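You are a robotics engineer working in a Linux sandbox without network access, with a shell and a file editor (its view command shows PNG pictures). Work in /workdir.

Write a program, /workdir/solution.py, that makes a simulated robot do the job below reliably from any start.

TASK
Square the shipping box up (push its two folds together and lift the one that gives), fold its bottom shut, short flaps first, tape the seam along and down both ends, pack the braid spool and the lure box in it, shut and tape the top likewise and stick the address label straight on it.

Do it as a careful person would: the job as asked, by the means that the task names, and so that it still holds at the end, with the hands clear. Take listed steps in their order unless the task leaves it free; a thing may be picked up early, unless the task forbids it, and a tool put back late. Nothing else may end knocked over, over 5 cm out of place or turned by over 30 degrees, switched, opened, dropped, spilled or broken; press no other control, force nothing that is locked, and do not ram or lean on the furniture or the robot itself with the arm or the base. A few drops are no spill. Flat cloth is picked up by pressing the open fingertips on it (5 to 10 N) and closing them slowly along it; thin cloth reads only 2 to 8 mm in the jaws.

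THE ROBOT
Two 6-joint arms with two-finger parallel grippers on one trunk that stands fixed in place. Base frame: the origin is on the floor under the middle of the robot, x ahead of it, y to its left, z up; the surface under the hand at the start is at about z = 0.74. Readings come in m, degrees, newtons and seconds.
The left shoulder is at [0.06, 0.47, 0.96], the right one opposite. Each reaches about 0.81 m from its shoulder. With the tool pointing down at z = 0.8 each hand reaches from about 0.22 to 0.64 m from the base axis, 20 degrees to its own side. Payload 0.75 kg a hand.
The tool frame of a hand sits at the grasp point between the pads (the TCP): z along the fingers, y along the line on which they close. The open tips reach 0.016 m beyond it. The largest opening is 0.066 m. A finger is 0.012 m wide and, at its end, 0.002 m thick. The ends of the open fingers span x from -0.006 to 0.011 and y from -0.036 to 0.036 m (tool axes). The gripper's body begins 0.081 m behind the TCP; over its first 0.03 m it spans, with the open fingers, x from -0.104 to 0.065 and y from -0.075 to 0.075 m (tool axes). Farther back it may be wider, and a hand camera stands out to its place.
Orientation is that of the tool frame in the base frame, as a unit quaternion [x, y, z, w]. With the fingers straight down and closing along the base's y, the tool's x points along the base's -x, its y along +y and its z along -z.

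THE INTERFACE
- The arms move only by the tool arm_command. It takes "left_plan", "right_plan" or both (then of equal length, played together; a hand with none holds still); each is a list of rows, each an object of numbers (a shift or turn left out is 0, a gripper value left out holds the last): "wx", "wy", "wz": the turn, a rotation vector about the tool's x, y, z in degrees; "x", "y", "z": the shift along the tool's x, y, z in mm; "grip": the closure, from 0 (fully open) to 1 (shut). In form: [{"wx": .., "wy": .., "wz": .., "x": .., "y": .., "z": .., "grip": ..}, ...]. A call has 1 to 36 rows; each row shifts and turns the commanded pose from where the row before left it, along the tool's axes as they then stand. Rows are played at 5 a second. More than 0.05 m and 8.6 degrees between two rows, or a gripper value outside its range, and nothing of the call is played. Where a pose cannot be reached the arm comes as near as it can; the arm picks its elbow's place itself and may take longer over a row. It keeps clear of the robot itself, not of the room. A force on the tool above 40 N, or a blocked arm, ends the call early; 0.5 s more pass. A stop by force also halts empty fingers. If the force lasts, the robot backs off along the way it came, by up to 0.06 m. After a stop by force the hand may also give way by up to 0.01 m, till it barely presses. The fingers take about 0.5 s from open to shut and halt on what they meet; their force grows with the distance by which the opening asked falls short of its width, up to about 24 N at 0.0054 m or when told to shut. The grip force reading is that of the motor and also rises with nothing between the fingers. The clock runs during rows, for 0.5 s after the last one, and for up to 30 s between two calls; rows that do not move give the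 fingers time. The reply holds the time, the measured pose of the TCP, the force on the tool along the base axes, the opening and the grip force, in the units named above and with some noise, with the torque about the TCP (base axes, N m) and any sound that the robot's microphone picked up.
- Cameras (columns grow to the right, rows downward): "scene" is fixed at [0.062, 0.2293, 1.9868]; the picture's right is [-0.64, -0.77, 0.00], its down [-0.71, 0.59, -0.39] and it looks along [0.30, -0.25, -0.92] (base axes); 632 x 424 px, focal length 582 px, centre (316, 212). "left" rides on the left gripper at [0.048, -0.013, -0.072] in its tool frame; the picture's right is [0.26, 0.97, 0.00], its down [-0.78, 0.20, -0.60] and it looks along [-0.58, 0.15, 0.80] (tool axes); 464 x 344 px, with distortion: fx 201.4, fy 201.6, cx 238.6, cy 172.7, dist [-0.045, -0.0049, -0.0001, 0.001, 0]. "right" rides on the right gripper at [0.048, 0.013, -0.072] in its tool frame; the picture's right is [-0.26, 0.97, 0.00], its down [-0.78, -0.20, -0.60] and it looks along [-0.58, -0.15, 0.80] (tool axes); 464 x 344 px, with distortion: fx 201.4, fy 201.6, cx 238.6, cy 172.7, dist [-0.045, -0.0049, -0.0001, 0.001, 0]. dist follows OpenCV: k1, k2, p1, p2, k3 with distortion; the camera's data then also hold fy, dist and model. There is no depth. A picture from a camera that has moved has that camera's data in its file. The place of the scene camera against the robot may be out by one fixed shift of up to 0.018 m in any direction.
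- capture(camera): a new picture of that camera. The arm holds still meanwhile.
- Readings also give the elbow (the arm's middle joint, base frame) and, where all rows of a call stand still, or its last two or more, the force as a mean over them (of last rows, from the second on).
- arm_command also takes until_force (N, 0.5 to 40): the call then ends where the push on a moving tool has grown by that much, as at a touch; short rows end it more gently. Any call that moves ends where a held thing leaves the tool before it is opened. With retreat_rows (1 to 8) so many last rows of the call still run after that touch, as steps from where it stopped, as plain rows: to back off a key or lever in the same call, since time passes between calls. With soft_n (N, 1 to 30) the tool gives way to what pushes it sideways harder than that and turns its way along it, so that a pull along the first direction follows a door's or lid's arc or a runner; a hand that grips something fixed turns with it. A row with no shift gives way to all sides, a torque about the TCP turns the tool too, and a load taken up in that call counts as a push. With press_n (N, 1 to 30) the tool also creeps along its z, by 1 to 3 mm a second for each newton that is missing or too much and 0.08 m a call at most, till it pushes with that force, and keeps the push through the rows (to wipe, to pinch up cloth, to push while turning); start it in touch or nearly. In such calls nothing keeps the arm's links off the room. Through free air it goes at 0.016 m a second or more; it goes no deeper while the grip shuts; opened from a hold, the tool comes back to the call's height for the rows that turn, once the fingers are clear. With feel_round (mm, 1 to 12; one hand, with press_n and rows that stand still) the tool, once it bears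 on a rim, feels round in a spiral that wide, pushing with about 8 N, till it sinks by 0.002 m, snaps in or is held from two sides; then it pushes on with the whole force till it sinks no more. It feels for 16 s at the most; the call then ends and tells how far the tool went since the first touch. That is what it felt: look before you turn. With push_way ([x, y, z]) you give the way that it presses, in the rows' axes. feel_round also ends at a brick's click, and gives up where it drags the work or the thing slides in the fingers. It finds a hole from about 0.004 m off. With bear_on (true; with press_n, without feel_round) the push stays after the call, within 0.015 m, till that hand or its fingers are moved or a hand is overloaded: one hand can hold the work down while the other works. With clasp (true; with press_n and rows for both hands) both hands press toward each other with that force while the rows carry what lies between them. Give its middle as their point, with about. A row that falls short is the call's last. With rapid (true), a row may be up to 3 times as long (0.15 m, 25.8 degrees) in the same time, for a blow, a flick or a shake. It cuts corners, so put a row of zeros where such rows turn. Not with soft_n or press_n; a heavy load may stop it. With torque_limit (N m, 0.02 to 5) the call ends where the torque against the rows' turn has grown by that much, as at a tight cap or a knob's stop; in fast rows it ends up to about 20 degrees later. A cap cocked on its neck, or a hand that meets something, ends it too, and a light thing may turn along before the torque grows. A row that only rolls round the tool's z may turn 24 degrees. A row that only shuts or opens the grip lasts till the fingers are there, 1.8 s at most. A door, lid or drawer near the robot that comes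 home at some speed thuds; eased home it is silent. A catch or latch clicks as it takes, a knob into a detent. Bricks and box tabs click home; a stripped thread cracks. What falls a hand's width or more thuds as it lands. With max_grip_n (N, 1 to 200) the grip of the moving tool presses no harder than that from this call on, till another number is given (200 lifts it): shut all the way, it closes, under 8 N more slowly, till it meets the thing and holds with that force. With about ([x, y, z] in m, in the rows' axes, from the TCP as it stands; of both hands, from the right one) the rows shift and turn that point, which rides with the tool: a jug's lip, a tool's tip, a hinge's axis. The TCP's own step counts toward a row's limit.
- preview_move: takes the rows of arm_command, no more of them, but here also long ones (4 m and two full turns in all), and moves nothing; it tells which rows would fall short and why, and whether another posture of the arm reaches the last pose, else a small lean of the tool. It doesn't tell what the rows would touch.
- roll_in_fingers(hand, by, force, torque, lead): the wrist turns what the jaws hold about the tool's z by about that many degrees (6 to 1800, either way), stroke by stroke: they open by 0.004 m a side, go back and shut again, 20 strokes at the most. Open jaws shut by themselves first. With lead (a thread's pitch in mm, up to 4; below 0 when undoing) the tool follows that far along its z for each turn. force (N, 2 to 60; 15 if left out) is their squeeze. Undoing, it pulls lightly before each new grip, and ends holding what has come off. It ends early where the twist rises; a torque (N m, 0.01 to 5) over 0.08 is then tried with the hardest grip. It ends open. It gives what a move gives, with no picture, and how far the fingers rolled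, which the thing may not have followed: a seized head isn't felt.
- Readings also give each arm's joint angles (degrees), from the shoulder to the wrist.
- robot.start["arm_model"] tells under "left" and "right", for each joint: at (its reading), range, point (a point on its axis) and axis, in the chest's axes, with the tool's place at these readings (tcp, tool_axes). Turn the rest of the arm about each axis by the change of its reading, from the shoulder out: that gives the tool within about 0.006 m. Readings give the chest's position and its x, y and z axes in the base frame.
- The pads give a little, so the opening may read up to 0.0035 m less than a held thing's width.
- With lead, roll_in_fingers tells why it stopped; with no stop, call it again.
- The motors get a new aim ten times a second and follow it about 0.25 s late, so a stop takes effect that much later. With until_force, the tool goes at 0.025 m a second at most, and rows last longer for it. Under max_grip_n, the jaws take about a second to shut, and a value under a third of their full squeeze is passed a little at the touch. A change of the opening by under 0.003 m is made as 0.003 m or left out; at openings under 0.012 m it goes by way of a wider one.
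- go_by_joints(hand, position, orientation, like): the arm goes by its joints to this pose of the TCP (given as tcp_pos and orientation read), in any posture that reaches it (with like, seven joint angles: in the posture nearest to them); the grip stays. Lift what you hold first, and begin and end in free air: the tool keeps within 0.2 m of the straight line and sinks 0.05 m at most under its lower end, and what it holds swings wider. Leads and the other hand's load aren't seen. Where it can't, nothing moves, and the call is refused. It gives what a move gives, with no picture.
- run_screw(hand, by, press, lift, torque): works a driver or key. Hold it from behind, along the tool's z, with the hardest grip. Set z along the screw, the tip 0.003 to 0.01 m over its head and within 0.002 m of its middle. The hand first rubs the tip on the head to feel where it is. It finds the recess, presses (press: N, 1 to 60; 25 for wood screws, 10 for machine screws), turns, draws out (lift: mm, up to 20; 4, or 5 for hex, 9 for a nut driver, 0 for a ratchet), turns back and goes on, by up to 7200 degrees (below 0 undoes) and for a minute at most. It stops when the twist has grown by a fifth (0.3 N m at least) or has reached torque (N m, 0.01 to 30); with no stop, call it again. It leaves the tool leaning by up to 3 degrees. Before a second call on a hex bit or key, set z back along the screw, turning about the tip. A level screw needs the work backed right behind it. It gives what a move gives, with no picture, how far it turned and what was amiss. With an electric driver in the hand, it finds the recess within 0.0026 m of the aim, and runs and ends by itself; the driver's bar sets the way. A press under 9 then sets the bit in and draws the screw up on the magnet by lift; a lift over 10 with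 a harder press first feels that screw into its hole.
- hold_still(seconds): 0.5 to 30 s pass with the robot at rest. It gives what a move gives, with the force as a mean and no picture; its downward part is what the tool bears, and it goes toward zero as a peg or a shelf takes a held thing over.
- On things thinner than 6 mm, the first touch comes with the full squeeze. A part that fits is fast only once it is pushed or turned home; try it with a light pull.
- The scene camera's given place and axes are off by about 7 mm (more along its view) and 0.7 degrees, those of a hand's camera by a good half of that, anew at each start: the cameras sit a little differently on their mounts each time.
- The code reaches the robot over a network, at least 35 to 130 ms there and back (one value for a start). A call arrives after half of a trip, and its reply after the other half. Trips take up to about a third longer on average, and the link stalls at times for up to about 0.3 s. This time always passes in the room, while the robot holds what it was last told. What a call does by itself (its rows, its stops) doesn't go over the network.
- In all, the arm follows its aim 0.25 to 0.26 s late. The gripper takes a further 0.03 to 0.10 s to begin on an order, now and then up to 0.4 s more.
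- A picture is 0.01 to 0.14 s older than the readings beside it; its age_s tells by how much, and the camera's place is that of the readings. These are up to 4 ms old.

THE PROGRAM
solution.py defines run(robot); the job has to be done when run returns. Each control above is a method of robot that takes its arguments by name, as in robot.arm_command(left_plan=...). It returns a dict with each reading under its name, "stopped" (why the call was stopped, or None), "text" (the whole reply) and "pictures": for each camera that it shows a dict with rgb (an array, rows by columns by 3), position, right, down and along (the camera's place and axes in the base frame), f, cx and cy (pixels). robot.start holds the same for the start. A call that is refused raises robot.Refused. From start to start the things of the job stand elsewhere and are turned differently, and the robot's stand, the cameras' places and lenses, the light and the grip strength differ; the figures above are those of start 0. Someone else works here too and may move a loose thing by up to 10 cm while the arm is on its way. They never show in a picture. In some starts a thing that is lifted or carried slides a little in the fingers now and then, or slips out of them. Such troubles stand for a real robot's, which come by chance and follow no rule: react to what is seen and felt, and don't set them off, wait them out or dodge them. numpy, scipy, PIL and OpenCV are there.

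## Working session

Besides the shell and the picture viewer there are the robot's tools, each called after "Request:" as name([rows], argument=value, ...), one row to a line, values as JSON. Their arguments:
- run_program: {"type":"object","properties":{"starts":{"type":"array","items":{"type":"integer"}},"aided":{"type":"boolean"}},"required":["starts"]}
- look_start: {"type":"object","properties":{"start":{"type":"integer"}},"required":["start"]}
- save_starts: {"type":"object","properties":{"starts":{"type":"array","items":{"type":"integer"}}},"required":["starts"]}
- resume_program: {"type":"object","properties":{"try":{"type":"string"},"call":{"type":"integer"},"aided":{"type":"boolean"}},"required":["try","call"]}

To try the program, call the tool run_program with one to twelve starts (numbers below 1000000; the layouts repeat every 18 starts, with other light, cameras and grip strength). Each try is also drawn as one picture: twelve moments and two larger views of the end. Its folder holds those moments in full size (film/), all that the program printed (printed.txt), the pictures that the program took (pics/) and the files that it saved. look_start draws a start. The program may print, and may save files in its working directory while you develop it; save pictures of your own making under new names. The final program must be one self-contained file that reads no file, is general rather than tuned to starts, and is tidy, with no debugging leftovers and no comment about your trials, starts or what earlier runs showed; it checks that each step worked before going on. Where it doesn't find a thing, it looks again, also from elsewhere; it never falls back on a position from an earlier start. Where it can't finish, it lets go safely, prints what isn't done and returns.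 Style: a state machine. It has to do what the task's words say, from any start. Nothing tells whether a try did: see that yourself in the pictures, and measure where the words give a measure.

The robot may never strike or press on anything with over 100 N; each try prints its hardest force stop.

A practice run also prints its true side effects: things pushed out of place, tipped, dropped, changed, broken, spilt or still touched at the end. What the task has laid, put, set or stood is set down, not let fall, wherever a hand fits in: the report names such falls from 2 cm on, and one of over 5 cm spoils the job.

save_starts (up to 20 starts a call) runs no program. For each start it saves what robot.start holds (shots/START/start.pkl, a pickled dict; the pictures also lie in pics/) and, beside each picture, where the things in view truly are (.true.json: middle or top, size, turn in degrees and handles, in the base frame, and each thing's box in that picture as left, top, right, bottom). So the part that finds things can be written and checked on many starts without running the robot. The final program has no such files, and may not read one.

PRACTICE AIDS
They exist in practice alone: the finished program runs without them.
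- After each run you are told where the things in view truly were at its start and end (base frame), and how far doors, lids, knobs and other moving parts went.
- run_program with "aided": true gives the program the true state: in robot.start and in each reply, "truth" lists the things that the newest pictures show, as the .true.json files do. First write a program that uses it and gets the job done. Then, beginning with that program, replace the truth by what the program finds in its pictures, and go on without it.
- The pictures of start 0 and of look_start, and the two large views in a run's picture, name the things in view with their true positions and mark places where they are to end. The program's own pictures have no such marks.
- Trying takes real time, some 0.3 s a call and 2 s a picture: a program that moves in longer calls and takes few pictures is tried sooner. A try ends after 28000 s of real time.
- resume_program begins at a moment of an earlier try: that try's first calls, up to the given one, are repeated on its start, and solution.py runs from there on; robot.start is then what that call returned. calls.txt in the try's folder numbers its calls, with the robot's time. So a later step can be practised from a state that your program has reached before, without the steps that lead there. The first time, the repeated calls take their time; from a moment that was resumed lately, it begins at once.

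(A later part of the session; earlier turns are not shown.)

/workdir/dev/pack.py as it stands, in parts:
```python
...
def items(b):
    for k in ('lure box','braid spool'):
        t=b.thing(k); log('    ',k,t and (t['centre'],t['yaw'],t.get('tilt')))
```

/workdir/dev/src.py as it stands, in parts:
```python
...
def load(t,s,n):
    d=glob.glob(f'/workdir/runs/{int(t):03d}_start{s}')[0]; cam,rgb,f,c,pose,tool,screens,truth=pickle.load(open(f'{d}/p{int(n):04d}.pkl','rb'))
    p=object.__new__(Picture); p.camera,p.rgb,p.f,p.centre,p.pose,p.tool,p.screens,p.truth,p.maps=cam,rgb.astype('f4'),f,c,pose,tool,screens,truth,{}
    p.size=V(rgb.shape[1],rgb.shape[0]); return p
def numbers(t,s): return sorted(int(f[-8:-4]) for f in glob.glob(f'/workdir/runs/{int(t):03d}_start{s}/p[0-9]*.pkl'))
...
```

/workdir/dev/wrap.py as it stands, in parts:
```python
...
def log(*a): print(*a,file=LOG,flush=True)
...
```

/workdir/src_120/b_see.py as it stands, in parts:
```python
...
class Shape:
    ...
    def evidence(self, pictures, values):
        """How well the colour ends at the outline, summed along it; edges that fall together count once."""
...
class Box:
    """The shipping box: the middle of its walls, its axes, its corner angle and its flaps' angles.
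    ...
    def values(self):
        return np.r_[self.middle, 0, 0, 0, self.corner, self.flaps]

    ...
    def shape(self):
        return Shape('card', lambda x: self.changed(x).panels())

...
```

```bash
cd /workdir && grep -n "def \|^class " src/b_see.py && sed -n '/def evidence/,/^    def [a-z_]*(/p' src/b_see.py && cat dev/ev.py && cat dev/src.py | head -80
```

```text
5:class Picture:
8:    def __init__(self, camera, data, tint=None):
12:            def lens(fy):
24:    def grey_tint(rgb):
34:    def colour(self, name):
49:    def sample(self, image, pixels):
57:    def depth(self, points):
60:    def project(self, points):
64:    def inside(self, pixels):
67:    def hits(self, pixels, solids):
78:    def shows(self, points):
83:    def hidden(self):
91:    def edges(self, colour, pixels, normals, reach):
105:class Shape:
109:    def __init__(self, colour, build, discs=(), pitch=0.012):
112:    def edge_points(self, solids):
133:    def points(solids, ids, places):
136:    def outline(self, picture, values, whole=False):
150:        def free(distance):
159:    def fit(self, pictures, values, spread, reaches=(12, 6, 3, 3), adjust=None, extra=None, also=()):
169:        def unpack(z):
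176:        def residuals(z):
203:    def evidence(self, pictures, values):
213:    def search(self, pictures, values, shift, yaw, step=0.008):
242:class Thing:
245:    def __init__(self, *parts):
249:    def pose(base, x):
252:    def shapes(self, base):
256:    def fit(self, pictures, pose, spread, reaches=(24, 12, 6, 3, 3)):
262:    def refit(self, pictures, pose):
265:    def find(self, pictures, middle, shift, yaw):
274:def prism(middle, radius, half_height, n):
280:def disc(middle, radius):
302:def obstacles(pictures, *things):
308:def upturned_gun(hand_view, scene):
321:class Box:
328:    def __init__(self, middle, axes, corner=90.0, flaps=np.zeros(8)):
331:    def values(self):
334:    def changed(self, x):
339:    def opened(self, corner):
345:    def moved(self, middle, axes=None, corner=None):
348:    def toward(self, other, part):
352:    def way_to(self, other, shift=0.012, angle=3.0):
357:    def near(self, other, shift, angle):
360:    def shape(self):
363:    def side(self):
367:    def panels(self):
383:    def yaw(self):
386:    def rim(self):
390:    def on_front(self, x, y, z=0.0):
394:    def on_back(self, x, y, z=0.0):
399:def tape_shown(pictures, rim, along, down):
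413:class Eyes:
420:    def __init__(self, body):
424:    def take(self, *cameras):
440:    def place(picture, error):
449:    def fingertips(self, pictures):
461:    def calibrate(self, pictures, box):
467:        def adjust(x):
471:        def tip_residuals(_):
    def evidence(self, pictures, values):
        """How well the colour ends at the outline, summed along it; edges that fall together count once."""
        total = 0
        for picture in pictures:
            _, _, pixels, normals = self.outline(picture, values)
            inner, outer = (picture.sample(picture.colour(self.colour), pixels + k * normals) for k in (-4, 4))
            crowd = (np.linalg.norm(pixels[:, None] - pixels, axis=2) < 4).sum(1)
            total += ((inner - outer - 0.35) / crowd).sum()
        return total

    def search(self, pictures, values, shift, yaw, step=0.008):
from src import *
from multiprocessing import Pool
def cases():
    for t in map(int,sys.argv[1:]):
        for d in sorted(glob.glob(f'/workdir/runs/{t}_start*')):
            s=d.split('start')[1]; H=pickle.load(open(d+'/hist.pkl','rb')); ks=sorted(H); N=numbers(t,s)
            for n,m in zip(ks,ks[1:]):
                if H[n][0] in('shut_end','fold_short_flaps') and all(k in N for k in (m-2,m-1,m)): yield t,s,m,H[n][0],pickle.loads(H[m][1])[2]['box'][2]
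def ev(sh,P,x):
    a=b=0
    for p in P:
        _,_,px,nn=sh.outline(p,x); i,o=(p.sample(p.colour('card'),px+k*nn) for k in (-4,4)); v=i-o-0.35
        a+=v.sum(); b+=(v/(np.linalg.norm(px[:,None]-px,axis=2)<4).sum(1)).sum()
    return V(a,b)
def one(c):
    t,s,m,st,B=c; P=[load(t,s,k) for k in (m-2,m-1,m)]; b=Box(B['middle'],B['axes'],B['corner'],B['flaps'])
    T=[truth_box(p) for p in P]; folded=max(max(k.flaps[[1,3]]) for k in T if k)>60
    if folded: b.flaps[[1,3]]=85
    sh=b.shape(); x=b.values(); e0=ev(sh,P,x); out=[]
    for f in (1,3):
        wrong=range(-50,41,10) if folded else range(60,91,10)
        out.append(e0-np.max([ev(sh,P,np.where(np.arange(15)==7+f,a,x)) for a in wrong],0))
    return folded,np.array(out),(t,s,m)
with Pool(6) as P: R=P.map(one,list(cases()))
for fo in (True,False):
    A=np.array([r[1] for r in R if r[0]==fo]); print('folded',fo,len(A))
    for f in (0,1):
        for k in (0,1): print(' flap',f,'new' if k else 'old',np.sort(A[:,f,k])[:8].round(1),np.median(A[:,f,k]).round(1))
print([(r[2],r[1][:,1].round(1)) for r in R if r[0] and r[1][:,1].min()<-1.5])
import glob,pickle,time,sys,json
exec(''.join(open(f).read() for f in sorted(glob.glob('/workdir/src/[a-z]_*.py'))))
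np.set_printoptions(suppress=True,linewidth=200)
class Fake:
    """replays one reading and picture"""
    def __init__(s,rd): s.start=rd
    def capture(s,camera): return dict(s.rd,text='',pictures={camera:s.pic})
def replay(data,body=None,eyes=None):
    f=Fake(data[0][2]); body=body or Body(f); body.robot=f; eyes=eyes or Eyes(body); pics=[]
    for cam,p,rd,*_ in data: f.rd,f.pic=rd,p; pics+=eyes.take(cam)
    return body,eyes,pics
def show(pic,shape,x,name,scale=1,reach=3):
    im=cv2.resize(np.clip(pic.rgb[...,::-1],0,255).astype('u1'),None,fx=scale,fy=scale)
    ids,pl,uv,n=shape.outline(pic,x); hit,ok=pic.edges(shape.colour,uv,n,reach); ok=ok&(np.linalg.norm(hit-uv,axis=1)<1.5)
    for a,o in zip(uv,ok): cv2.circle(im,tuple(int(v) for v in (a+.5)*scale),1+(scale>1),(0,255,0) if o else (0,0,255),-1)
    cv2.imwrite(name,im)
def load(t,s,n):
    d=glob.glob(f'/workdir/runs/{int(t):03d}_start{s}')[0]; cam,rgb,f,c,pose,tool,screens,truth=pickle.load(open(f'{d}/p{int(n):04d}.pkl','rb'))
    p=object.__new__(Picture); p.camera,p.rgb,p.f,p.centre,p.pose,p.tool,p.screens,p.truth,p.maps=cam,rgb.astype('f4'),f,c,pose,tool,screens,truth,{}
    p.size=V(rgb.shape[1],rgb.shape[0]); return p
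def numbers(t,s): return sorted(int(f[-8:-4]) for f in glob.glob(f'/workdir/runs/{int(t):03d}_start{s}/p[0-9]*.pkl'))
_w=open('/workdir/dev/wrap.py').read(); exec(_w[_w.index('class D:'):_w.index('_call=Body.call')])
def truth_box(p):
    D.truth=p.truth; b=true_box()
    if b: b.flaps=np.nan_to_num(b.flaps)
    return b
def overlay(p,shape=None,x=None,scale=1,text=''):
    im=cv2.resize(np.clip(p.rgb[...,::-1],0,255).astype('u1'),None,fx=scale,fy=scale)
    if shape:
        ids,pl,uv,n=shape.outline(p,x); hit,ok=p.edges(shape.colour,uv,n,3); ok=ok&(np.linalg.norm(hit-uv,axis=1)<1.5)
        for a,o in zip(uv,ok): cv2.circle(im,tuple(int(v) for v in (a+.5)*scale),1+(scale>1),(0,255,0) if o else (0,0,255),-1)
    cv2.putText(im,text,(3,14),0,0.5,(0,255,255),1); return im
def sheet(ims,cols=3,name='/tmp/a.png'):
    h,w=max(i.shape[0] for i in ims),max(i.shape[1] for i in ims); rows=-(-len(ims)//cols); o=np.zeros((rows*h,cols*w,3),'u1')
    for k,i in enumerate(ims): o[k//cols*h:k//cols*h+i.shape[0],k%cols*w:k%cols*w+i.shape[1]]=i
    cv2.imwrite(name,o)
```

```bash
cd /workdir && ls runs | sed 's/_start.*//' | uniq -c | tail -25 | tr '\n' ' '; df -h /workdir | tail -1; nproc; sed -n 1,200p dev/wrap.py | cut -c1-220
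```

```text
      9 096       1 097       1 098      10 099      10 100       1 101       1 102       1 103       1 104       1 105       1 106       1 107       1 108      12 109      10 110      12 111       1 112       1 113       1 114       8 115       8 116       1 117       1 118       1 119      12 120 /dev/vda        252G   11G   71G  13% /
2

# ======== development wrapper
import pickle,time
np.set_printoptions(suppress=True,linewidth=200)
LOG=open('log.txt','w')
def log(*a): print(*a,file=LOG,flush=True)
class D: n=0; truth=[]; job=None; hist={}; pics=[]; cpu=0
def mm(v): return ' '.join(str(int(round(x*1000))) for x in v)
def thing(name): return next((t for t in D.truth or [] if t['name']==name),None)
def true_box():
    T=D.truth or []
    W={t['name'].split()[2]:t for t in T if t['name'].startswith('shipping box') and t['name'].endswith('wall') and 'axis' in t}
    F={t['name'].split()[2]+t['name'].split()[3][0]:t for t in T if t['name'].startswith('shipping box') and t['name'].endswith('flap')}
    if not W or not F: return None
    k,w=next(iter(W.items())); x=-unit(w['axis']); al=w['now'] if k!='back' else 180-w['now']; fl=np.full(8,np.nan); out=[]
    for name,t in F.items():
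        ax=unit(t['axis']); ax=unit(ax-x*(ax@x)); side=name[:-1]; s=1 if name[-1]=='b' else -1; tdir=ax*s
        fl[(0 if s>0 else 4)+('front','left','back','right').index(side)]=t['now']
        y={'front':tdir,'back':-tdir,'left':rot(x,-(180-al))@tdir,'right':rot(x,al)@tdir}[side]
        B=np.column_stack([x,y,np.cross(x,y)]); d=V(0,-cosd(al),sind(al))*0.17; n=V(0,sind(al),cosd(al))*0.002
        m={'front':V(0,0,-.002),'back':d+V(0,0,0.002),'left':V(0,.12,0)+d/2+n,'right':V(0,-.12,0)+d/2-n}[side]
        out.append((V(*t['pivot'])-B@(m-d/2+V(-s*(0.051 if side in('front','back') else 0.047),0,0)),B))
    u,_,vt=np.linalg.svd(sum(o[1] for o in out))
    b=Box(np.mean([o[0] for o in out],0),u@vt,al,fl)
    return Box(b.middle,b.axes@rot(Z,180),180-al,fl[[4,7,6,5,0,3,2,1]]) if b.axes[2,0]>0.5 else b
def fl(b): return ' '.join('?' if np.isnan(v) else f'{v:.0f}' for v in b.flaps)
def boxline(b): return f"{mm(b.middle)} yaw {heading(b.axes[:,1]):.0f} up {b.axes[2,0]:.2f} c{b.corner:.0f} [{fl(b)}]"
def true_gun(tool,shift=0):
    t=thing('red tape gun')
    if not t: return None
    P,R=tool; c=V(*t['centre'])+shift; h=V(*t['handles'][0])+shift; gy=-R[:,1]; d=c-h; gx=unit(d-gy*(d@gy)); gz=np.cross(gx,gy)
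    de=math.degrees(math.atan2(d@gy,d@gx))-10.4; G=rot(gz,de)@np.column_stack([gx,gy,gz])
    return c+G@V(-0.05,-0.017,0),G,math.degrees(math.atan2(gx@R[:,0],gx@R[:,2])),de
_call=Body.call; D.was=''
def call(self,name,**kw):
    r=_call(self,name,**kw); D.n+=1
    if 'truth' in r: D.truth=r['truth']
    if name=='capture': log(f"#{D.n} cap {kw['camera']}"); return r
    hands=[h for h in HANDS if h+'_plan' in kw or kw.get('hand')==h]
    o=f"#{D.n} t{r['t']:.0f}"
    for h in hands: o+=f" |{h[0]} {mm(self.pose(h)[0])} e {mm(self.lag(h))} F {' '.join(f'{v:.0f}' for v in r[h+'_ft_force'])} w{self.opening(h)*1000:.1f} g{r[h+'_grip_force']:.0f}"
    if 'right' in hands and 0.015<self.opening('right')<0.03 and thing('red tape gun'):
        tool=self.pose('right'); g=true_gun(tool,getattr(D.job,'dev_shift',0)); o+=f" GUN {mm(tool[1].T@(g[0]-tool[0]))} psi {g[2]:.0f} de {g[3]:.0f}"
        b=true_box()
        if b and g[0][2]>0.9:
            m=b.middle+0.051*Z+getattr(D.job,'dev_shift',0); S=rot(Z,wrap(heading(b.axes[:,1])+35,180)-35); gx=S.T@g[1][:,0]
            o+=f" Q {mm(S.T@(g[0]+g[1]@V(0.19,-0.033,0.003)-m))} tilt {math.degrees(math.atan2(gx[0],-gx[2])):.0f} off {math.degrees(math.asin(gx[1])):.0f}"
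    for h,(a,b) in D.worst.items():
        if a<8: o+=f" SING{h[0]} {a:.0f}"
        if b<3: o+=f" LIM{h[0]} {b:.0f}"
    D.worst={}
    b=true_box(); now=boxline(b) if b else ''
    if D.job and D.job.state in('pick_item','place_item','pick_label','lay_label','press_label','make_room','turn_over'):
        for k in (['address label'] if 'label' in D.job.state else ['braid spool','lure box']):
            t=thing(k); v=t and f" {k[:1].upper()} {mm(t['centre'])} y{t['yaw']:.0f} t{t['tilt']:.0f}"
            if v and v!=D.__dict__.get(k): o+=v; setattr(D,k,v)
    if now!=D.was: o+=' || '+now
    D.was=now; log(o)
    extra=[l for l in r['text'].split('\n') if not l.startswith(('t:','left_','right_','chest','left joints','right joints','stops so far','stopped in'))]
    if extra or r['stopped']: log('    !!',str(r['stopped'])[:150],str(extra)[:260])
    return r
Body.call=call
_aim=Arm.aim; D.worst={}
def aim(self,pose):
    r=_aim(self,pose); a,b=D.worst.get(self.hand,(99,99)); D.worst[self.hand]=min(a,self.q[4]),min(b,margin(self.hand,pose)); return r
Arm.aim=aim
_take=Eyes.take
def take(self,*cams):
    ps=_take(self,*cams)
    for p in ps: pickle.dump((p.camera,np.clip(p.rgb,0,255).astype('u1'),p.f,p.centre,p.pose,getattr(p,'tool',None),p.screens,D.truth),open(f'p{D.n-len(ps)+1+ps.index(p):04d}.pkl','wb'))
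    return ps
Eyes.take=take
_fit=Shape.fit
def fit(self,pictures,values,spread,*a,**k):
    r=_fit(self,pictures,values,spread,*a,**k); log(f"      fit {self.colour} share {r[1]:.2f}"); return r
Shape.fit=fit
_see=Job.see_box
def see(self,*a,**k):
    b=_see(self,*a,**k); t=true_box()
    if t and not hasattr(self,'dev_shift'): self.dev_shift=(b.middle-t.middle)*V(1,1,0)
    log('      seen',boxline(b),*(('ERR',mm(b.middle-t.middle),turn_of(b.axes@t.axes.T).round(1),f'c{b.corner-t.corner:.0f}') if t else ())); return b
Job.see_box=see
_roller=Job.see_roller
def roller(self,*a):
    r=_roller(self,*a); log('      roller',mm(r),'held',mm(self.held[0]),round(math.degrees(math.acos(self.held[1][2,0]))),'aside',round(self.aside*1000)); return r
Job.see_roller=roller
_tfit=Thing.refit
def tfit(self,*a):
    r=_tfit(self,*a); log('      thing',mm(r[0][0]),round(heading(r[0][1][:,0]))); return r
Thing.refit=tfit
_gas=Job.gripped_as_seen
def gas(self,hand,thing,pose):
    f=thing.fit; o=[]
    def g(*a):
        r=f(*a); o.append(f"{(r[0][0]-pose[0])@pose[1][:,0]*1000:.0f}/{r[1]:.2f}"); return r
    thing.fit=g; r=_gas(self,hand,thing,pose); del thing.fit; log('      GAS',hand,*o,r); return r
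Job.gripped_as_seen=gas
_ts=tape_shown
def tape_shown(p,rim,a,d):
    r=_ts(p,rim,a,d)
    if not r: log('      TAPE missing',round(a*1000),round(d*1000),r)
    return r
_step=Job.step
def step(self,state):
    robot=self.body.robot; last=self.body.last; self.body.robot=None; self.body.last=None
    D.hist[D.n]=(state,pickle.dumps(Job.__dict__ and flatten(self))); self.body.robot=robot; self.body.last=last; pickle.dump(D.hist,open('hist.pkl','wb'))
    log(f"== {state} end {self.end} at call {D.n} cpu {time.process_time():.0f}")
    if state==STOP[0] and self.end==STOP[1]: return None
    r=_step(self,state)
    if r=='recover': log('   TROUBLE in',state)
    if state=='survey':
        for k,e in self.eyes.errors.items(): log('   ',k,(e*np.where(np.abs(Eyes.ARM_SPREAD[-len(e):])<0.1,1000,1)).round(1))
    return r
Job.step=step
def flatten(o):
    if type(o).__name__ in('Job','Body','Eyes','Arm','Box','Gun','Item'): return ('@',type(o).__name__,{k:flatten(v) for k,v in o.__dict__.items() if not(isinstance(o,Eyes) and k=='body') and k not in('seen','pictures')}
    if isinstance(o,dict): return {k:flatten(v) for k,v in o.items()}
    return o
def restore(o,into=None):
    if isinstance(o,tuple) and len(o)==3 and isinstance(o[0],str) and o[0]=='@':
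        x=into if into is not None else object.__new__(globals()[o[1]])
        for k,v in o[2].items():
            if k not in('robot','last'): setattr(x,k,restore(v,getattr(x,k,None) if k in('body','eyes') else None))
        return x
    if isinstance(o,dict): return {k:restore(v) for k,v in o.items()}
    return o
def run(robot):
    D.truth=robot.start.get('truth')
    if RESUME:
        D.n=RESUME[0]
        if 'left_tcp_pos' not in robot.start: robot.start=robot.hold_still(seconds=0.5); D.n+=1
    job=D.job=Job(robot)
    if RESUME:
        job.dev_shift=V(-0.006,0.001,0)
        restore(pickle.loads(RESUME[1]),job); job.visits[job.state,job.end+job.packed]-=1; job.state=RESUME[2] or job.state
    try: job.run()
    except Exception as e:
        import traceback; log(traceback.format_exc()); print('EXC',repr(e)[:200])
```

```bash
cd /workdir/dev && cat > fe.py <<'E'
import glob,re,sys,collections
cnt=collections.Counter(); bad=[]; rng=collections.defaultdict(list)
for t in map(int,sys.argv[1:]):
    for d in sorted(glob.glob(f'/workdir/runs/{t:03d}_start*')):
        st=None; tr=[None]*8; caps=0
        try: L=open(d+'/log.txt').read().split('\n')
        except: continue
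        for l in L:
            if l.startswith('== '): st=l.split()[1]+l.split()[3]
            elif ' cap ' in l: caps+=1
            elif l.startswith('#'):
                caps=0
                if '||' in l and '[' in l:
                    for i,v in enumerate(l[l.rindex('[')+1:l.rindex(']')].split()):
                        if v!='?': tr[i]=float(v)
            elif l.startswith('      seen') and caps==3 and st[:-1] in('check_square','shut_end','fold_short_flaps','place_box','fold_long_flaps'):
                f=[float(v) for v in l[l.index('[')+1:l.index(']')].split()]
                cnt[st]+=1
                e=[None if tr[i] is None else f[i]-tr[i] for i in range(4)]
                if None not in tr[:4]: rng[st].append(tr[:4])
                if any(x is not None and abs(x)>(10 if i%2==0 else 20) for i,x in enumerate(e)): bad.append((d[14:],st,f[:4],tr[:4]))
print(cnt)
for b in bad: print(b)
import numpy as np
for k,v in rng.items(): print(k,np.min(v,0),np.median(v,0),np.max(v,0))
E
python3 fe.py 109 110 111 115 116 120
```

```text
Counter({'place_box1': 60, 'check_square0': 57, 'fold_short_flaps1': 55, 'fold_short_flaps0': 54, 'shut_end1': 52, 'shut_end0': 8})
('111_start39', 'fold_short_flaps0', [-11.0, 31.0, -4.0, 76.0], [-11.0, 93.0, -4.0, 93.0])
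('111_start42', 'shut_end0', [-16.0, 3.0, -4.0, -1.0], [-1.0, 0.0, -5.0, -0.0])
('111_start42', 'fold_short_flaps0', [-13.0, 84.0, -4.0, 98.0], [-1.0, 94.0, -5.0, 94.0])
('111_start42', 'fold_short_flaps0', [-15.0, 84.0, -4.0, 97.0], [-1.0, 93.0, -6.0, 94.0])
('111_start49', 'fold_short_flaps1', [2.0, 2.0, 3.0, 40.0], [1.0, 1.0, 1.0, -1.0])
('111_start54', 'fold_short_flaps0', [-1.0, 84.0, 0.0, 71.0], [-1.0, 94.0, -1.0, 94.0])
('116_start42', 'shut_end0', [-15.0, 3.0, -2.0, -0.0], [-0.0, -0.0, -4.0, -0.0])
('116_start42', 'fold_short_flaps0', [-11.0, 83.0, -3.0, 96.0], [-0.0, 93.0, -4.0, 93.0])
('116_start49', 'shut_end1', [2.0, 2.0, 3.0, 40.0], [1.0, 1.0, 1.0, -1.0])
('116_start55', 'fold_short_flaps0', [1.0, 85.0, -2.0, 72.0], [-1.0, 94.0, -1.0, 95.0])
('116_start65', 'fold_short_flaps1', [1.0, 85.0, 2.0, 10.0], [1.0, 80.0, 1.0, 87.0])
('116_start65', 'fold_short_flaps1', [1.0, 85.0, 2.0, 10.0], [1.0, 80.0, 1.0, 87.0])
('116_start65', 'fold_short_flaps1', [1.0, 85.0, 2.0, 11.0], [1.0, 80.0, 1.0, 87.0])
('116_start65', 'fold_short_flaps1', [1.0, 85.0, 2.0, 11.0], [1.0, 80.0, 1.0, 87.0])
('116_start65', 'shut_end1', [1.0, 85.0, 2.0, 11.0], [1.0, 79.0, 1.0, 87.0])
('116_start65', 'fold_short_flaps1', [1.0, 85.0, 2.0, 11.0], [1.0, 80.0, 1.0, 87.0])
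('120_start60', 'shut_end1', [2.0, 4.0, -10.0, -2.0], [1.0, 1.0, 1.0, -1.0])
('120_start68', 'fold_short_flaps0', [-4.0, 98.0, 90.0, 85.0], [-1.0, 88.0, -1.0, 87.0])
check_square0 [-1.  0. -5. -0.] [-1.  0. -1.  0.] [-0.  0. -1. -0.]
fold_short_flaps0 [-11.  87.  -6.  87.] [-1. 92. -3. 93.] [-0. 95. -1. 96.]
place_box1 [-0. -0. -4. -1.] [ 1.  1.  1. -1.] [ 5.  1.  2. -1.]
shut_end1 [ 0.  0. -4. -1.] [ 1.  1.  1. -1.] [ 2. 79.  2. 87.]
fold_short_flaps1 [ 0.  0. -6. -1.] [ 1. 80.  0. 87.] [ 2. 80.  1. 88.]
shut_end0 [-11.  -0.  -6.  -0.] [-1.  88.  -4.5 87. ] [-0. 89. -3. 89.]
```

```bash
cd /workdir/dev && cat > ev2.py <<'E'
from src import *
from multiprocessing import Pool
def cases():
    for t in map(int,sys.argv[1:]):
        for d in sorted(glob.glob(f'/workdir/runs/{t}_start*')):
            s=d.split('start')[1]; H=pickle.load(open(d+'/hist.pkl','rb')); ks=sorted(H); N=numbers(t,s)
            for n,m in zip(ks,ks[1:]):
                if H[n][0] in('shut_end','fold_short_flaps','check_square') and all(k in N for k in (m-2,m-1,m)): yield t,s,m,H[n][0],pickle.loads(H[m][1])[2]['box'][2]
def one(c):
    t,s,m,st,B=c; P=[load(t,s,k) for k in (m-2,m-1,m)]; b=Box(B['middle'],B['axes'],B['corner'],B['flaps'])
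    if b.flaps[2]>50: b.flaps[2]=-1
    sh=b.shape(); x=b.values(); e0=sh.evidence(P,x); out=[]
    for f in (0,2):
        out.append([e0-sh.evidence(P,np.where(np.arange(15)==7+f,a,x)) for a in (-50,-30,-20,20,30,50,70,90)])
    return st,np.array(out),(t,s,m)
with Pool(2) as P: R=P.map(one,list(cases()))
for st in ('shut_end','fold_short_flaps','check_square'):
    A=np.array([r[1] for r in R if r[0]==st]); print(st,len(A))
    for f in (0,1): print(' flap',f,A[:,f].min(0).round(0),np.median(A[:,f],0).round(0))
E
time python3 ev2.py 115 116 120
```

```text
shut_end 36
 flap 0 [11. 11.  2. 12. 12. 13. 13. 13.] [51. 44. 39. 25. 25. 27. 27. 27.]
 flap 1 [29.  9.  1. -2. -1. -2. -2. -2.] [49. 27. 20. 11. 12. 12. 13. 13.]
fold_short_flaps 49
 flap 0 [13. 10.  0.  1.  2.  1. -0. -1.] [40. 34. 29. 22. 24. 28. 27. 25.]
 flap 1 [ 36.  14.  -1.  -9.  -6.  -9.  -9. -12.] [56. 32. 24. 17. 18. 17. 16. 14.]
check_square 28
 flap 0 [28. 22. 15.  7.  7.  8.  8.  8.] [52. 46. 40. 26. 26. 29. 34. 39.]
 flap 1 [49. 26. 19.  6.  6.  5.  6.  6.] [68. 43. 33. 22. 22. 24. 24. 24.]
real	0m44.970s
user	1m24.594s
sys	0m0.498s
```

```bash
cd /workdir && cat runs/120_start68/printed.txt | cut -c1-250 | tail -22; grep -v "fit \| cap " runs/120_start68/log.txt | tail -48 | cut -c1-230
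```

```text
Trouble in return_gun: a pose was out of reach
Trouble in recover: it found no way there; nothing moved
Trouble in recover: it found no way there; nothing moved
Trouble in recover: it found no way there; nothing moved
Trouble in recover: it found no way there; nothing moved
Trouble in recover: it found no way there; nothing moved
Trouble in recover: it found no way there; nothing moved
Trouble in recover: it found no way there; nothing moved
Trouble in recover: it found no way there; nothing moved
Trouble in return_gun: a pose was out of reach
Trouble in leave: a pose was out of reach
Not done: tape the bottom, pack the box, fold the top shut, tape the top, stick the label on
#391 t720 |r 37 -562 1201 e -94 -33 -8 F -1 2 -8 w21.9 g24 GUN 22 -14 -4 psi 45 de 2 LIMr -33 || 
#392 t721 |l 302 423 1048 e 0 0 0 F 4 -1 3 w65.9 g0
   TROUBLE in recover
== recover end 0 at call 392 cpu 37
#393 t722 |r -19 -518 1223 e -56 28 -3 F -2 -1 -10 w21.9 g24 GUN 24 -9 -5 psi 46 de 1 LIMr -24
#394 t723 |l 302 423 1047 e 0 1 0 F 4 -2 2 w65.9 g0
   TROUBLE in recover
== recover end 0 at call 394 cpu 37
#395 t724 |r -24 -511 1227 e -13 -5 -22 F 2 1 -10 w21.9 g23 GUN 24 -8 -5 psi 46 de 1 LIMr -18
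    !! None ['right hand out of reach, approached as far as the arm can: row 1 (row 1: joint 5 at its end (1 is at the shoulder); short by 0.021 m and 5.0 degrees)']
#396 t725 |r -24 -511 1227 e 0 0 0 F 1 1 -11 w21.9 g23 GUN 24 -8 -5 psi 46 de 2 LIMr -8
#397 t725 |l 301 424 1047 e 0 1 0 F 4 -2 2 w65.9 g0
   TROUBLE in recover
== recover end 0 at call 397 cpu 37
#398 t726 |r -31 -497 1236 e -17 3 -16 F 0 1 -10 w21.9 g23 GUN 25 -6 -5 psi 46 de 1 LIMr -19
    !! None ['right hand out of reach, approached as far as the arm can: row 2 (row 2: joint 5 at its end (1 is at the shoulder); short by 0.02 m and 4.0 degrees)']
#399 t727 |r -31 -497 1236 e 0 0 0 F -1 1 -11 w21.9 g24 GUN 25 -6 -5 psi 46 de 1 LIMr -8
#400 t728 |l 302 425 1047 e 0 1 0 F 5 -2 2 w65.9 g0
   TROUBLE in recover
== recover end 0 at call 400 cpu 37
#401 t729 |r -36 -482 1246 e -16 5 -17 F -1 1 -10 w21.9 g23 GUN 25 -4 -4 psi 46 de 0 LIMr -20
    !! None ['right hand out of reach, approached as far as the arm can: row 1 (row 1: joint 5 at its end (1 is at the shoulder); short by 0.011 m and 2.0 degrees)']
#402 t730 |r -36 -482 1246 e 0 0 0 F -2 0 -10 w21.9 g24 GUN 25 -4 -5 psi 46 de 0 LIMr -10
#403 t730 |l 302 426 1047 e 0 1 0 F 6 -2 2 w65.9 g0
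   TROUBLE in recover
== recover end 0 at call 403 cpu 38
#404 t731 |r -38 -459 1260 e -15 15 -11 F -1 1 -11 w21.9 g23 GUN 24 -1 -5 psi 46 de -0 LIMr -21
    !! None ['right hand out of reach, approached as far as the arm can: row 2 (row 2: joint 5 at its end (1 is at the shoulder); short by 0.03 m and 6.0 degrees)']
#405 t732 |r -38 -459 1261 e 0 0 0 F -1 1 -10 w21.9 g24 GUN 24 -1 -5 psi 46 de -0 LIMr -11
#406 t733 |l 301 427 1046 e -1 1 0 F 4 -2 2 w65.9 g0
   TROUBLE in recover
== recover end 0 at call 406 cpu 38
#407 t734 |r -37 -444 1268 e -14 9 -18 F -2 1 -9 w21.9 g23 GUN 24 0 -5 psi 45 de -1 LIMr -22
    !! None ['right hand out of reach, approached as far as the arm can: row 1 (row 1: joint 5 at its end (1 is at the shoulder); short by 0.01 m and 2.0 degrees)']
#408 t735 |r -36 -444 1269 e 0 0 0 F -2 2 -10 w21.9 g24 GUN 24 0 -5 psi 45 de -1 LIMr -12
#409 t736 |l 301 428 1046 e 0 1 0 F 5 -2 3 w65.9 g0
   TROUBLE in recover
== return_gun end 0 at call 409 cpu 38
#410 t737 |l 301 429 1097 e 0 2 1 F -4 1 -4 w65.9 g0 LIMr -12
#411 t738 |l 299 419 1050 e -1 -1 0 F 5 0 2 w65.9 g0
#412 t739 |r -34 -445 1268 e -170 -135 80 F -2 0 -7 w21.9 g23 GUN 24 1 -5 psi 46 de -1 LIMr -11
    !! None ['right hand out of reach, approached as far as the arm can: row 1 (row 1: joint 5 at its end (1 is at the shoulder); short by 0.013 m and 6.0 degrees)']
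   TROUBLE in return_gun
== leave end 0 at call 412 cpu 38
#413 t740 |l 299 419 1050 e -1 -1 0 F 5 0 2 w65.9 g0 |r -26 -430 1259 e -326 90 179 F -2 -0 0 w21.9 g24 GUN 24 1 -5 psi 45 de -1 LIMr -13
    !! None ['right hand out of reach, approached as far as the arm can: row 2 (row 2: joint 5 at its end (1 is at the shoulder); short by 0.015 m and 2.0 degrees)']
#414 t741 |l 299 419 1050 e 0 -1 0 F 4 1 2 w65.9 g0
   TROUBLE in leave
```

```bash
cd /workdir && grep -v "fit \| cap " runs/120_start68/log.txt | awk '/== fold_long_flaps/{f=1} f' | grep -v "roller" | cut -c1-210 | awk 'NR<=48 || /^==/ || /seen/ || /!!/ || /^#38[3-9]/ || /^#390/' | head -90
```

```text
== fold_long_flaps end 0 at call 151 cpu 21
#152 t356 |r 431 -150 1069 e -1 -2 6 F -8 -7 -6 w53.0 g0
#153 t358 |r 422 -162 1011 e 0 -1 3 F 9 6 2 w53.0 g0
#154 t360 |r 391 -204 941 e 1 -1 5 F 6 5 2 w33.0 g0 || 380 -135 877 yaw -47 up -1.00 c90 [-1 90 -1 87 1 -1 1 1]
#155 t362 |l 414 29 1053 e 2 2 0 F -6 5 -1 w0.0 g19
#156 t363 |l 415 27 1003 e 2 0 1 F 0 -1 2 w0.0 g19
#157 t365 |l 393 3 1005 e -1 0 0 F -6 6 -2 w0.0 g19
#158 t366 |l 389 -5 1005 e 1 1 1 F -5 6 -2 w0.0 g19 || 380 -136 877 yaw -46 up -1.00 c89 [0 90 -1 87 1 -1 1 1]
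#159 t367 |l 386 -13 1002 e 5 1 1 F -5 8 0 w0.0 g19 || 378 -138 876 yaw -45 up -1.00 c88 [3 90 -1 87 1 -1 3 1]
#160 t368 |l 375 -25 1001 e 0 -2 5 F 1 2 3 w0.0 g18 || 367 -141 877 yaw -41 up -1.00 c88 [4 90 1 87 1 -1 3 1]
#161 t369 |l 370 -30 990 e 1 1 0 F 0 3 3 w0.0 g18 || 361 -142 876 yaw -38 up -1.00 c88 [4 90 1 87 1 -1 2 1]
#162 t370 |l 366 -36 983 e 2 0 2 F 1 1 3 w0.0 g19 || 355 -146 876 yaw -36 up -1.00 c88 [4 90 2 87 1 -1 3 1]
#163 t370 |l 356 -42 969 e -4 0 -3 F 2 0 2 w0.0 g19 || 345 -150 876 yaw -31 up -1.00 c88 [3 90 2 87 1 -1 2 1]
#164 t372 |l 357 -45 960 e 0 1 -2 F 0 3 3 w0.0 g19 || 344 -150 876 yaw -31 up -1.00 c88 [3 90 2 87 1 -1 2 1]
#165 t372 |l 356 -50 953 e 1 -1 2 F 1 0 4 w0.0 g19 || 341 -154 876 yaw -29 up -1.00 c88 [2 90 2 87 0 -1 2 1]
#166 t374 |l 354 -52 951 e -1 -3 11 F 1 2 11 w0.0 g19 || 339 -156 876 yaw -29 up -1.00 c88 [2 90 1 87 -2 -1 3 1]
#167 t374 |l 351 -52 943 e -4 -2 3 F 1 0 3 w0.0 g19 || 339 -158 876 yaw -29 up -1.00 c88 [4 90 1 87 -2 -1 4 1]
#168 t377 |l 351 -55 940 e -3 -5 14 F -1 1 11 w0.0 g19 || 339 -160 876 yaw -29 up -1.00 c88 [3 90 1 87 -2 -1 4 1]
#169 t379 |r 381 -218 1055 e 1 -3 2 F 0 1 -2 w33.0 g0 || 339 -161 876 yaw -29 up -1.00 c88 [3 88 1 87 -2 -1 4 1]
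#170 t383 |r 266 -188 1075 e -1 -2 3 F 3 4 3 w0.0 g19
#171 t384 |r 269 -186 1012 e 2 -1 9 F 0 2 10 w0.0 g19
#172 t386 |r 289 -157 1005 e -2 -2 2 F -3 -4 -1 w0.0 g19 || 339 -161 876 yaw -29 up -1.00 c88 [3 88 1 87 -2 -1 3 1]
#173 t387 |r 302 -141 999 e 1 -1 2 F -3 -4 -1 w0.0 g18
#174 t388 |r 311 -125 993 e 0 2 5 F -4 -5 4 w0.0 g19 || 339 -161 876 yaw -29 up -1.00 c88 [3 88 10 87 -2 -1 3 1]
#175 t389 |r 318 -117 979 e 0 1 6 F -1 -3 8 w0.0 g19 || 340 -160 876 yaw -29 up -1.00 c88 [3 88 20 88 -2 -1 2 1]
#176 t390 |r 323 -110 967 e 0 2 11 F 0 -1 16 w0.0 g19 || 340 -160 876 yaw -29 up -1.00 c88 [3 88 32 88 -2 -1 2 1]
#177 t392 |r 326 -106 949 e 1 3 12 F 3 3 17 w0.0 g19 || 335 -170 876 yaw -33 up -1.00 c91 [-0 88 56 87 -5 -1 8 1]
#178 t393 |r 326 -108 948 e 1 2 11 F -1 -1 10 w0.0 g19 || 334 -171 876 yaw -33 up -1.00 c91 [-1 89 56 87 -5 -1 8 1]
#179 t396 |l 372 -29 994 e 3 0 -3 F -1 -1 -4 w0.0 g19 || 334 -171 876 yaw -33 up -1.00 c91 [-2 89 57 87 -2 -1 8 1]
#180 t397 |l 407 -81 1010 e 8 8 2 F -6 12 -2 w65.8 g0 || 339 -174 877 yaw -33 up -1.00 c88 [8 88 58 89 -1 -1 8 1]
#181 t398 |l 410 -84 991 e 15 10 12 F 2 4 6 w65.3 g0 || 339 -175 876 yaw -33 up -1.00 c88 [12 88 57 89 -1 -1 9 1]
#182 t399 |l 408 -90 978 e 15 9 15 F 2 8 10 w65.0 g0 || 338 -176 876 yaw -33 up -1.00 c88 [19 88 58 89 -2 -1 9 1]
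#183 t401 |l 404 -96 976 e 15 7 28 F 2 12 18 w64.5 g0 || 337 -179 876 yaw -33 up -1.00 c88 [25 88 60 89 -4 -1 11 1]
#184 t402 |l 399 -102 972 e 12 4 34 F 6 10 22 w64.0 g0 || 336 -179 876 yaw -33 up -1.00 c88 [38 88 60 89 -4 -1 12 1]
#185 t403 |l 398 -103 972 e 12 3 44 F 6 15 26 w63.7 g0 || 336 -180 876 yaw -33 up -1.00 c88 [38 88 60 90 -4 -1 12 1]
#186 t404 |r 293 -151 989 e -1 -2 2 F 4 5 -2 w0.0 g20 || 320 -198 875 yaw -40 up -1.00 c92 [40 89 33 89 -5 -1 16 1]
#187 t409 |r 297 -521 1080 e -3 -1 0 F -1 0 -4 w65.9 g0 || 319 -198 875 yaw -40 up -1.00 c92 [45 89 23 89 -6 -1 16 1]
== check_flaps end 0 at call 187 cpu 22
      seen 327 -195 876 yaw -39 up -1.00 c90 [90 90 90 90 0 0 0 0] ERR 7 3 1 [-0.6  0.6  0.8] c-2
#189 t411 |l 375 -112 1005 e -12 -6 -4 F 0 0 -4 w65.9 g0 || 323 -190 881 yaw -36 up -1.00 c91 [24 88 23 87 -1 -1 6 1]
== hold_flaps end 0 at call 189 cpu 22
#190 t412 |r 297 -521 1080 e -3 -1 0 F -0 1 -4 w65.9 g0 || 324 -190 880 yaw -36 up -1.00 c91 [24 88 23 87 -1 -1 6 1]
#191 t414 |l 340 -184 1017 e 10 8 9 F -3 12 -1 w65.8 g0 LIMl -2 || 307 -249 891 yaw -52 up -0.97 c91 [36 88 23 88 -1 -1 7 1]
#192 t416 |l 341 -187 994 e 11 4 15 F 8 -11 7 w65.4 g0 LIMl 0 || 310 -250 884 yaw -54 up -0.99 c91 [54 88 23 88 -1 -1 13 1]
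#193 t417 |l 338 -187 975 e 8 4 12 F 6 -8 7 w65.4 g0 LIMl 1 || 310 -248 882 yaw -53 up -0.99 c91 [70 88 23 89 -1 -1 14 1]
#194 t418 |l 333 -189 971 e 3 2 23 F 4 2 6 w65.4 g0 LIMl 3 || 308 -250 884 yaw -54 up -0.99 c92 [77 88 23 89 -1 -1 13 1]
#195 t419 |l 317 -196 954 e -13 -5 16 F 3 -3 8 w65.9 g0 || 315 -244 876 yaw -52 up -1.00 c92 [72 88 24 89 -1 -1 7 1]
#196 t420 |l 322 -197 948 e -8 -6 20 F 4 -8 12 w65.9 g0 || 316 -245 876 yaw -52 up -1.00 c92 [85 89 24 90 -1 -1 7 1]
== check_flaps end 0 at call 196 cpu 22
      seen 325 -243 876 yaw -52 up -1.00 c90 [90 90 90 90 0 0 0 0] ERR 9 2 0 [0.  0.  0.6] c-2
== fetch_gun end 0 at call 197 cpu 22
== start_tape end 0 at call 212 cpu 24
== finish_tape end 0 at call 239 cpu 26
      seen 325 -235 876 yaw -53 up -1.00 c90 [90 90 90 90 0 0 0 0] ERR 6 5 0 [0.  0.  0.3] c2
== return_gun end 0 at call 277 cpu 28
== check_gun end 0 at call 289 cpu 28
== check_tape end 0 at call 291 cpu 28
      seen 329 -242 876 yaw -52 up -1.00 c90 [57 90 20 90 0 0 0 0] ERR 6 3 0 [ 0.   0.  -0.6] c-2
== hold_flaps end 0 at call 295 cpu 32
== check_flaps end 0 at call 302 cpu 32
      seen 331 -243 876 yaw -51 up -1.00 c90 [90 90 90 90 0 0 0 0] ERR 7 5 0 [0.  0.  0.3] c-0
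== fetch_gun end 0 at call 303 cpu 32
== start_tape end 0 at call 318 cpu 34
== finish_tape end 0 at call 345 cpu 35
      seen 326 -244 876 yaw -51 up -1.00 c90 [90 90 90 90 0 0 0 0] ERR 6 5 0 [0.  0.  0.4] c2
#383 t702 |r 185 -42 1191 e -4 4 -4 F -1 2 -7 w21.9 g24 GUN 14 -2 -6 psi 43 de -0 Q -252 15 67 tilt 15 off 0
== return_gun end 0 at call 383 cpu 37
#384 t704 |l 323 -116 962 e -39 57 -19 F 5 -7 -1 w65.9 g0 LIMl -22
#385 t710 |l 302 421 1048 e 2 1 -2 F 5 -0 2 w65.9 g0 LIMl -16 || 331 -272 876 yaw -51 up -1.00 c88 [53 ? 24 88 ? ? ? ?]
#386 t713 |r 132 -309 1189 e -3 1 1 F 1 1 -0 w21.9 g23 GUN 14 -2 -4 psi 44 de -0 Q -131 -194 66 tilt -1 off 0 || 331 -272 876 yaw -51 up -1.00 c88 [53 89 24 88 ? ? ? ?]
#387 t714 |r 186 -374 1183 e -75 93 15 F 1 -0 0 w21.9 g24 GUN 14 -6 -6 psi 44 de -0 Q -38 -192 60 tilt 1 off 0
    !! None ["right hand out of reach, approached as far as the arm can: row 3 (row 3: the arm can't take that pose from this posture; short by 0.007 m and 1.0 degrees)"]
#388 t715 |r 188 -372 1181 e 2 2 -2 F -1 -1 -7 w21.9 g23 GUN 13 -2 -6 psi 43 de -0 Q -44 -188 59 tilt 0 off 1
== recover end 0 at call 388 cpu 37
#389 t718 |r 145 -537 1184 e -25 -151 -20 F 0 1 0 w21.9 g23 GUN 9 -16 -4 psi 43 de 3 Q 133 -425 104 tilt 24 off -33 LIMr -34 || 331 -271 876 yaw -51 up -1.00 c88 [? 89 24 ? ? ? ? ?]
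#390 t718 |l 302 422 1048 e 0 1 0 F 4 -0 1 w65.9 g0
== recover end 0 at call 390 cpu 37
== recover end 0 at call 392 cpu 37
== recover end 0 at call 394 cpu 37
    !! None ['right hand out of reach, approached as far as the arm can: row 1 (row 1: joint 5 at its end (1 is at the shoulder); short by 0.021 m and 5.0 degrees)']
== recover end 0 at call 397 cpu 37
    !! None ['right hand out of reach, approached as far as the arm can: row 2 (row 2: joint 5 at its end (1 is at the shoulder); short by 0.02 m and 4.0 degrees)']
== recover end 0 at call 400 cpu 37
    !! None ['right hand out of reach, approached as far as the arm can: row 1 (row 1: joint 5 at its end (1 is at the shoulder); short by 0.011 m and 2.0 degrees)']
== recover end 0 at call 403 cpu 38
    !! None ['right hand out of reach, approached as far as the arm can: row 2 (row 2: joint 5 at its end (1 is at the shoulder); short by 0.03 m and 6.0 degrees)']
== recover end 0 at call 406 cpu 38
    !! None ['right hand out of reach, approached as far as the arm can: row 1 (row 1: joint 5 at its end (1 is at the shoulder); short by 0.01 m and 2.0 degrees)']
== return_gun end 0 at call 409 cpu 38
    !! None ['right hand out of reach, approached as far as the arm can: row 1 (row 1: joint 5 at its end (1 is at the shoulder); short by 0.013 m and 6.0 degrees)']
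```

```bash
cd /workdir && python3 - <<'E'
import glob,numpy as np
R=[]
for t in (109,110,111,115,116,120):
    for d in sorted(glob.glob(f'runs/{t}_start*')):
        L=open(d+'/log.txt').read().split('\n'); st=None; n=0
        for l in L:
            if l.startswith('== '): st=l.split()[1]; e=l.split()[3]
            if st=='check_flaps' and l.startswith('      seen'):
                w=l.split(); R.append((round(np.hypot(int(w[1])-390,int(w[2])+115)),int(w[5])+35,e,d[5:]))
R.sort(); print(len(R),R[len(R)//2],R[-12:]); print(sorted(R,key=lambda r:abs(r[1]))[-8:])
E
grep -h GAS runs/1[12]*/log.txt | awk '{print $2,$3,$4,$5,$6}' | sort | awk '$1=="left"' | tr '\n' ';' | cut -c1-3000
```

```text
104 (13, 0, '0', '110_start37') [(22, -2, '1', '111_start42'), (22, 0, '1', '110_start62'), (23, -2, '0', '111_start66'), (25, 1, '0', '111_start66'), (25, 1, '0', '111_start66'), (27, 0, '0', '111_start66'), (28, 1, '0', '111_start66'), (29, 0, '0', '111_start66'), (30, -1, '0', '111_start66'), (102, -4, '0', '120_start68'), (141, -16, '0', '120_start68'), (144, -17, '0', '120_start68')]
[(15, -5, '0', '120_start80'), (14, -6, '0', '120_start64'), (19, 6, '0', '111_start50'), (20, -6, '0', '110_start46'), (17, 7, '0', '111_start50'), (18, 7, '0', '111_start50'), (141, -16, '0', '120_start68'), (144, -17, '0', '120_start68')]
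left -0/0.48 -49/0.15 51/0.57 False;left -0/0.57 -49/0.23 51/0.60 True;left -0/1.00 -30/0.15 12/0.48 True;left -1/1.00 -18/0.10 50/0.00 True;left -2/0.88 -41/0.33 1/0.88 True;left -4/1.00 -7/1.00 37/0.65 True;left -6/0.86 -48/0.31 16/0.65 True;left 0/0.52 -49/0.14 50/0.62 False;left 0/0.70 -1/0.70 41/0.31 True;left 0/1.00 -50/0.00 0/1.00 True;left 0/1.00 -50/0.00 1/0.83 True;left 0/1.00 -50/0.00 50/0.00 True;left 1/0.84 -50/0.00 1/0.75 True;left 1/1.00 -1/1.00 40/0.41 True;left 1/1.00 -50/0.00 10/0.54 True;left 1/1.00 -50/0.00 50/0.00 True;left 1/1.00 -62/0.15 12/0.52 True;left 11/0.74 -50/0.22 18/0.70 True;left 12/0.70 -41/0.14 19/0.70 True;left 2/1.00 -49/0.65 43/0.42 True;left 2/1.00 1/1.00 44/0.43 True;left 3/0.96 3/0.96 5/0.96 True;left 3/1.00 -50/0.00 4/1.00 True;
```

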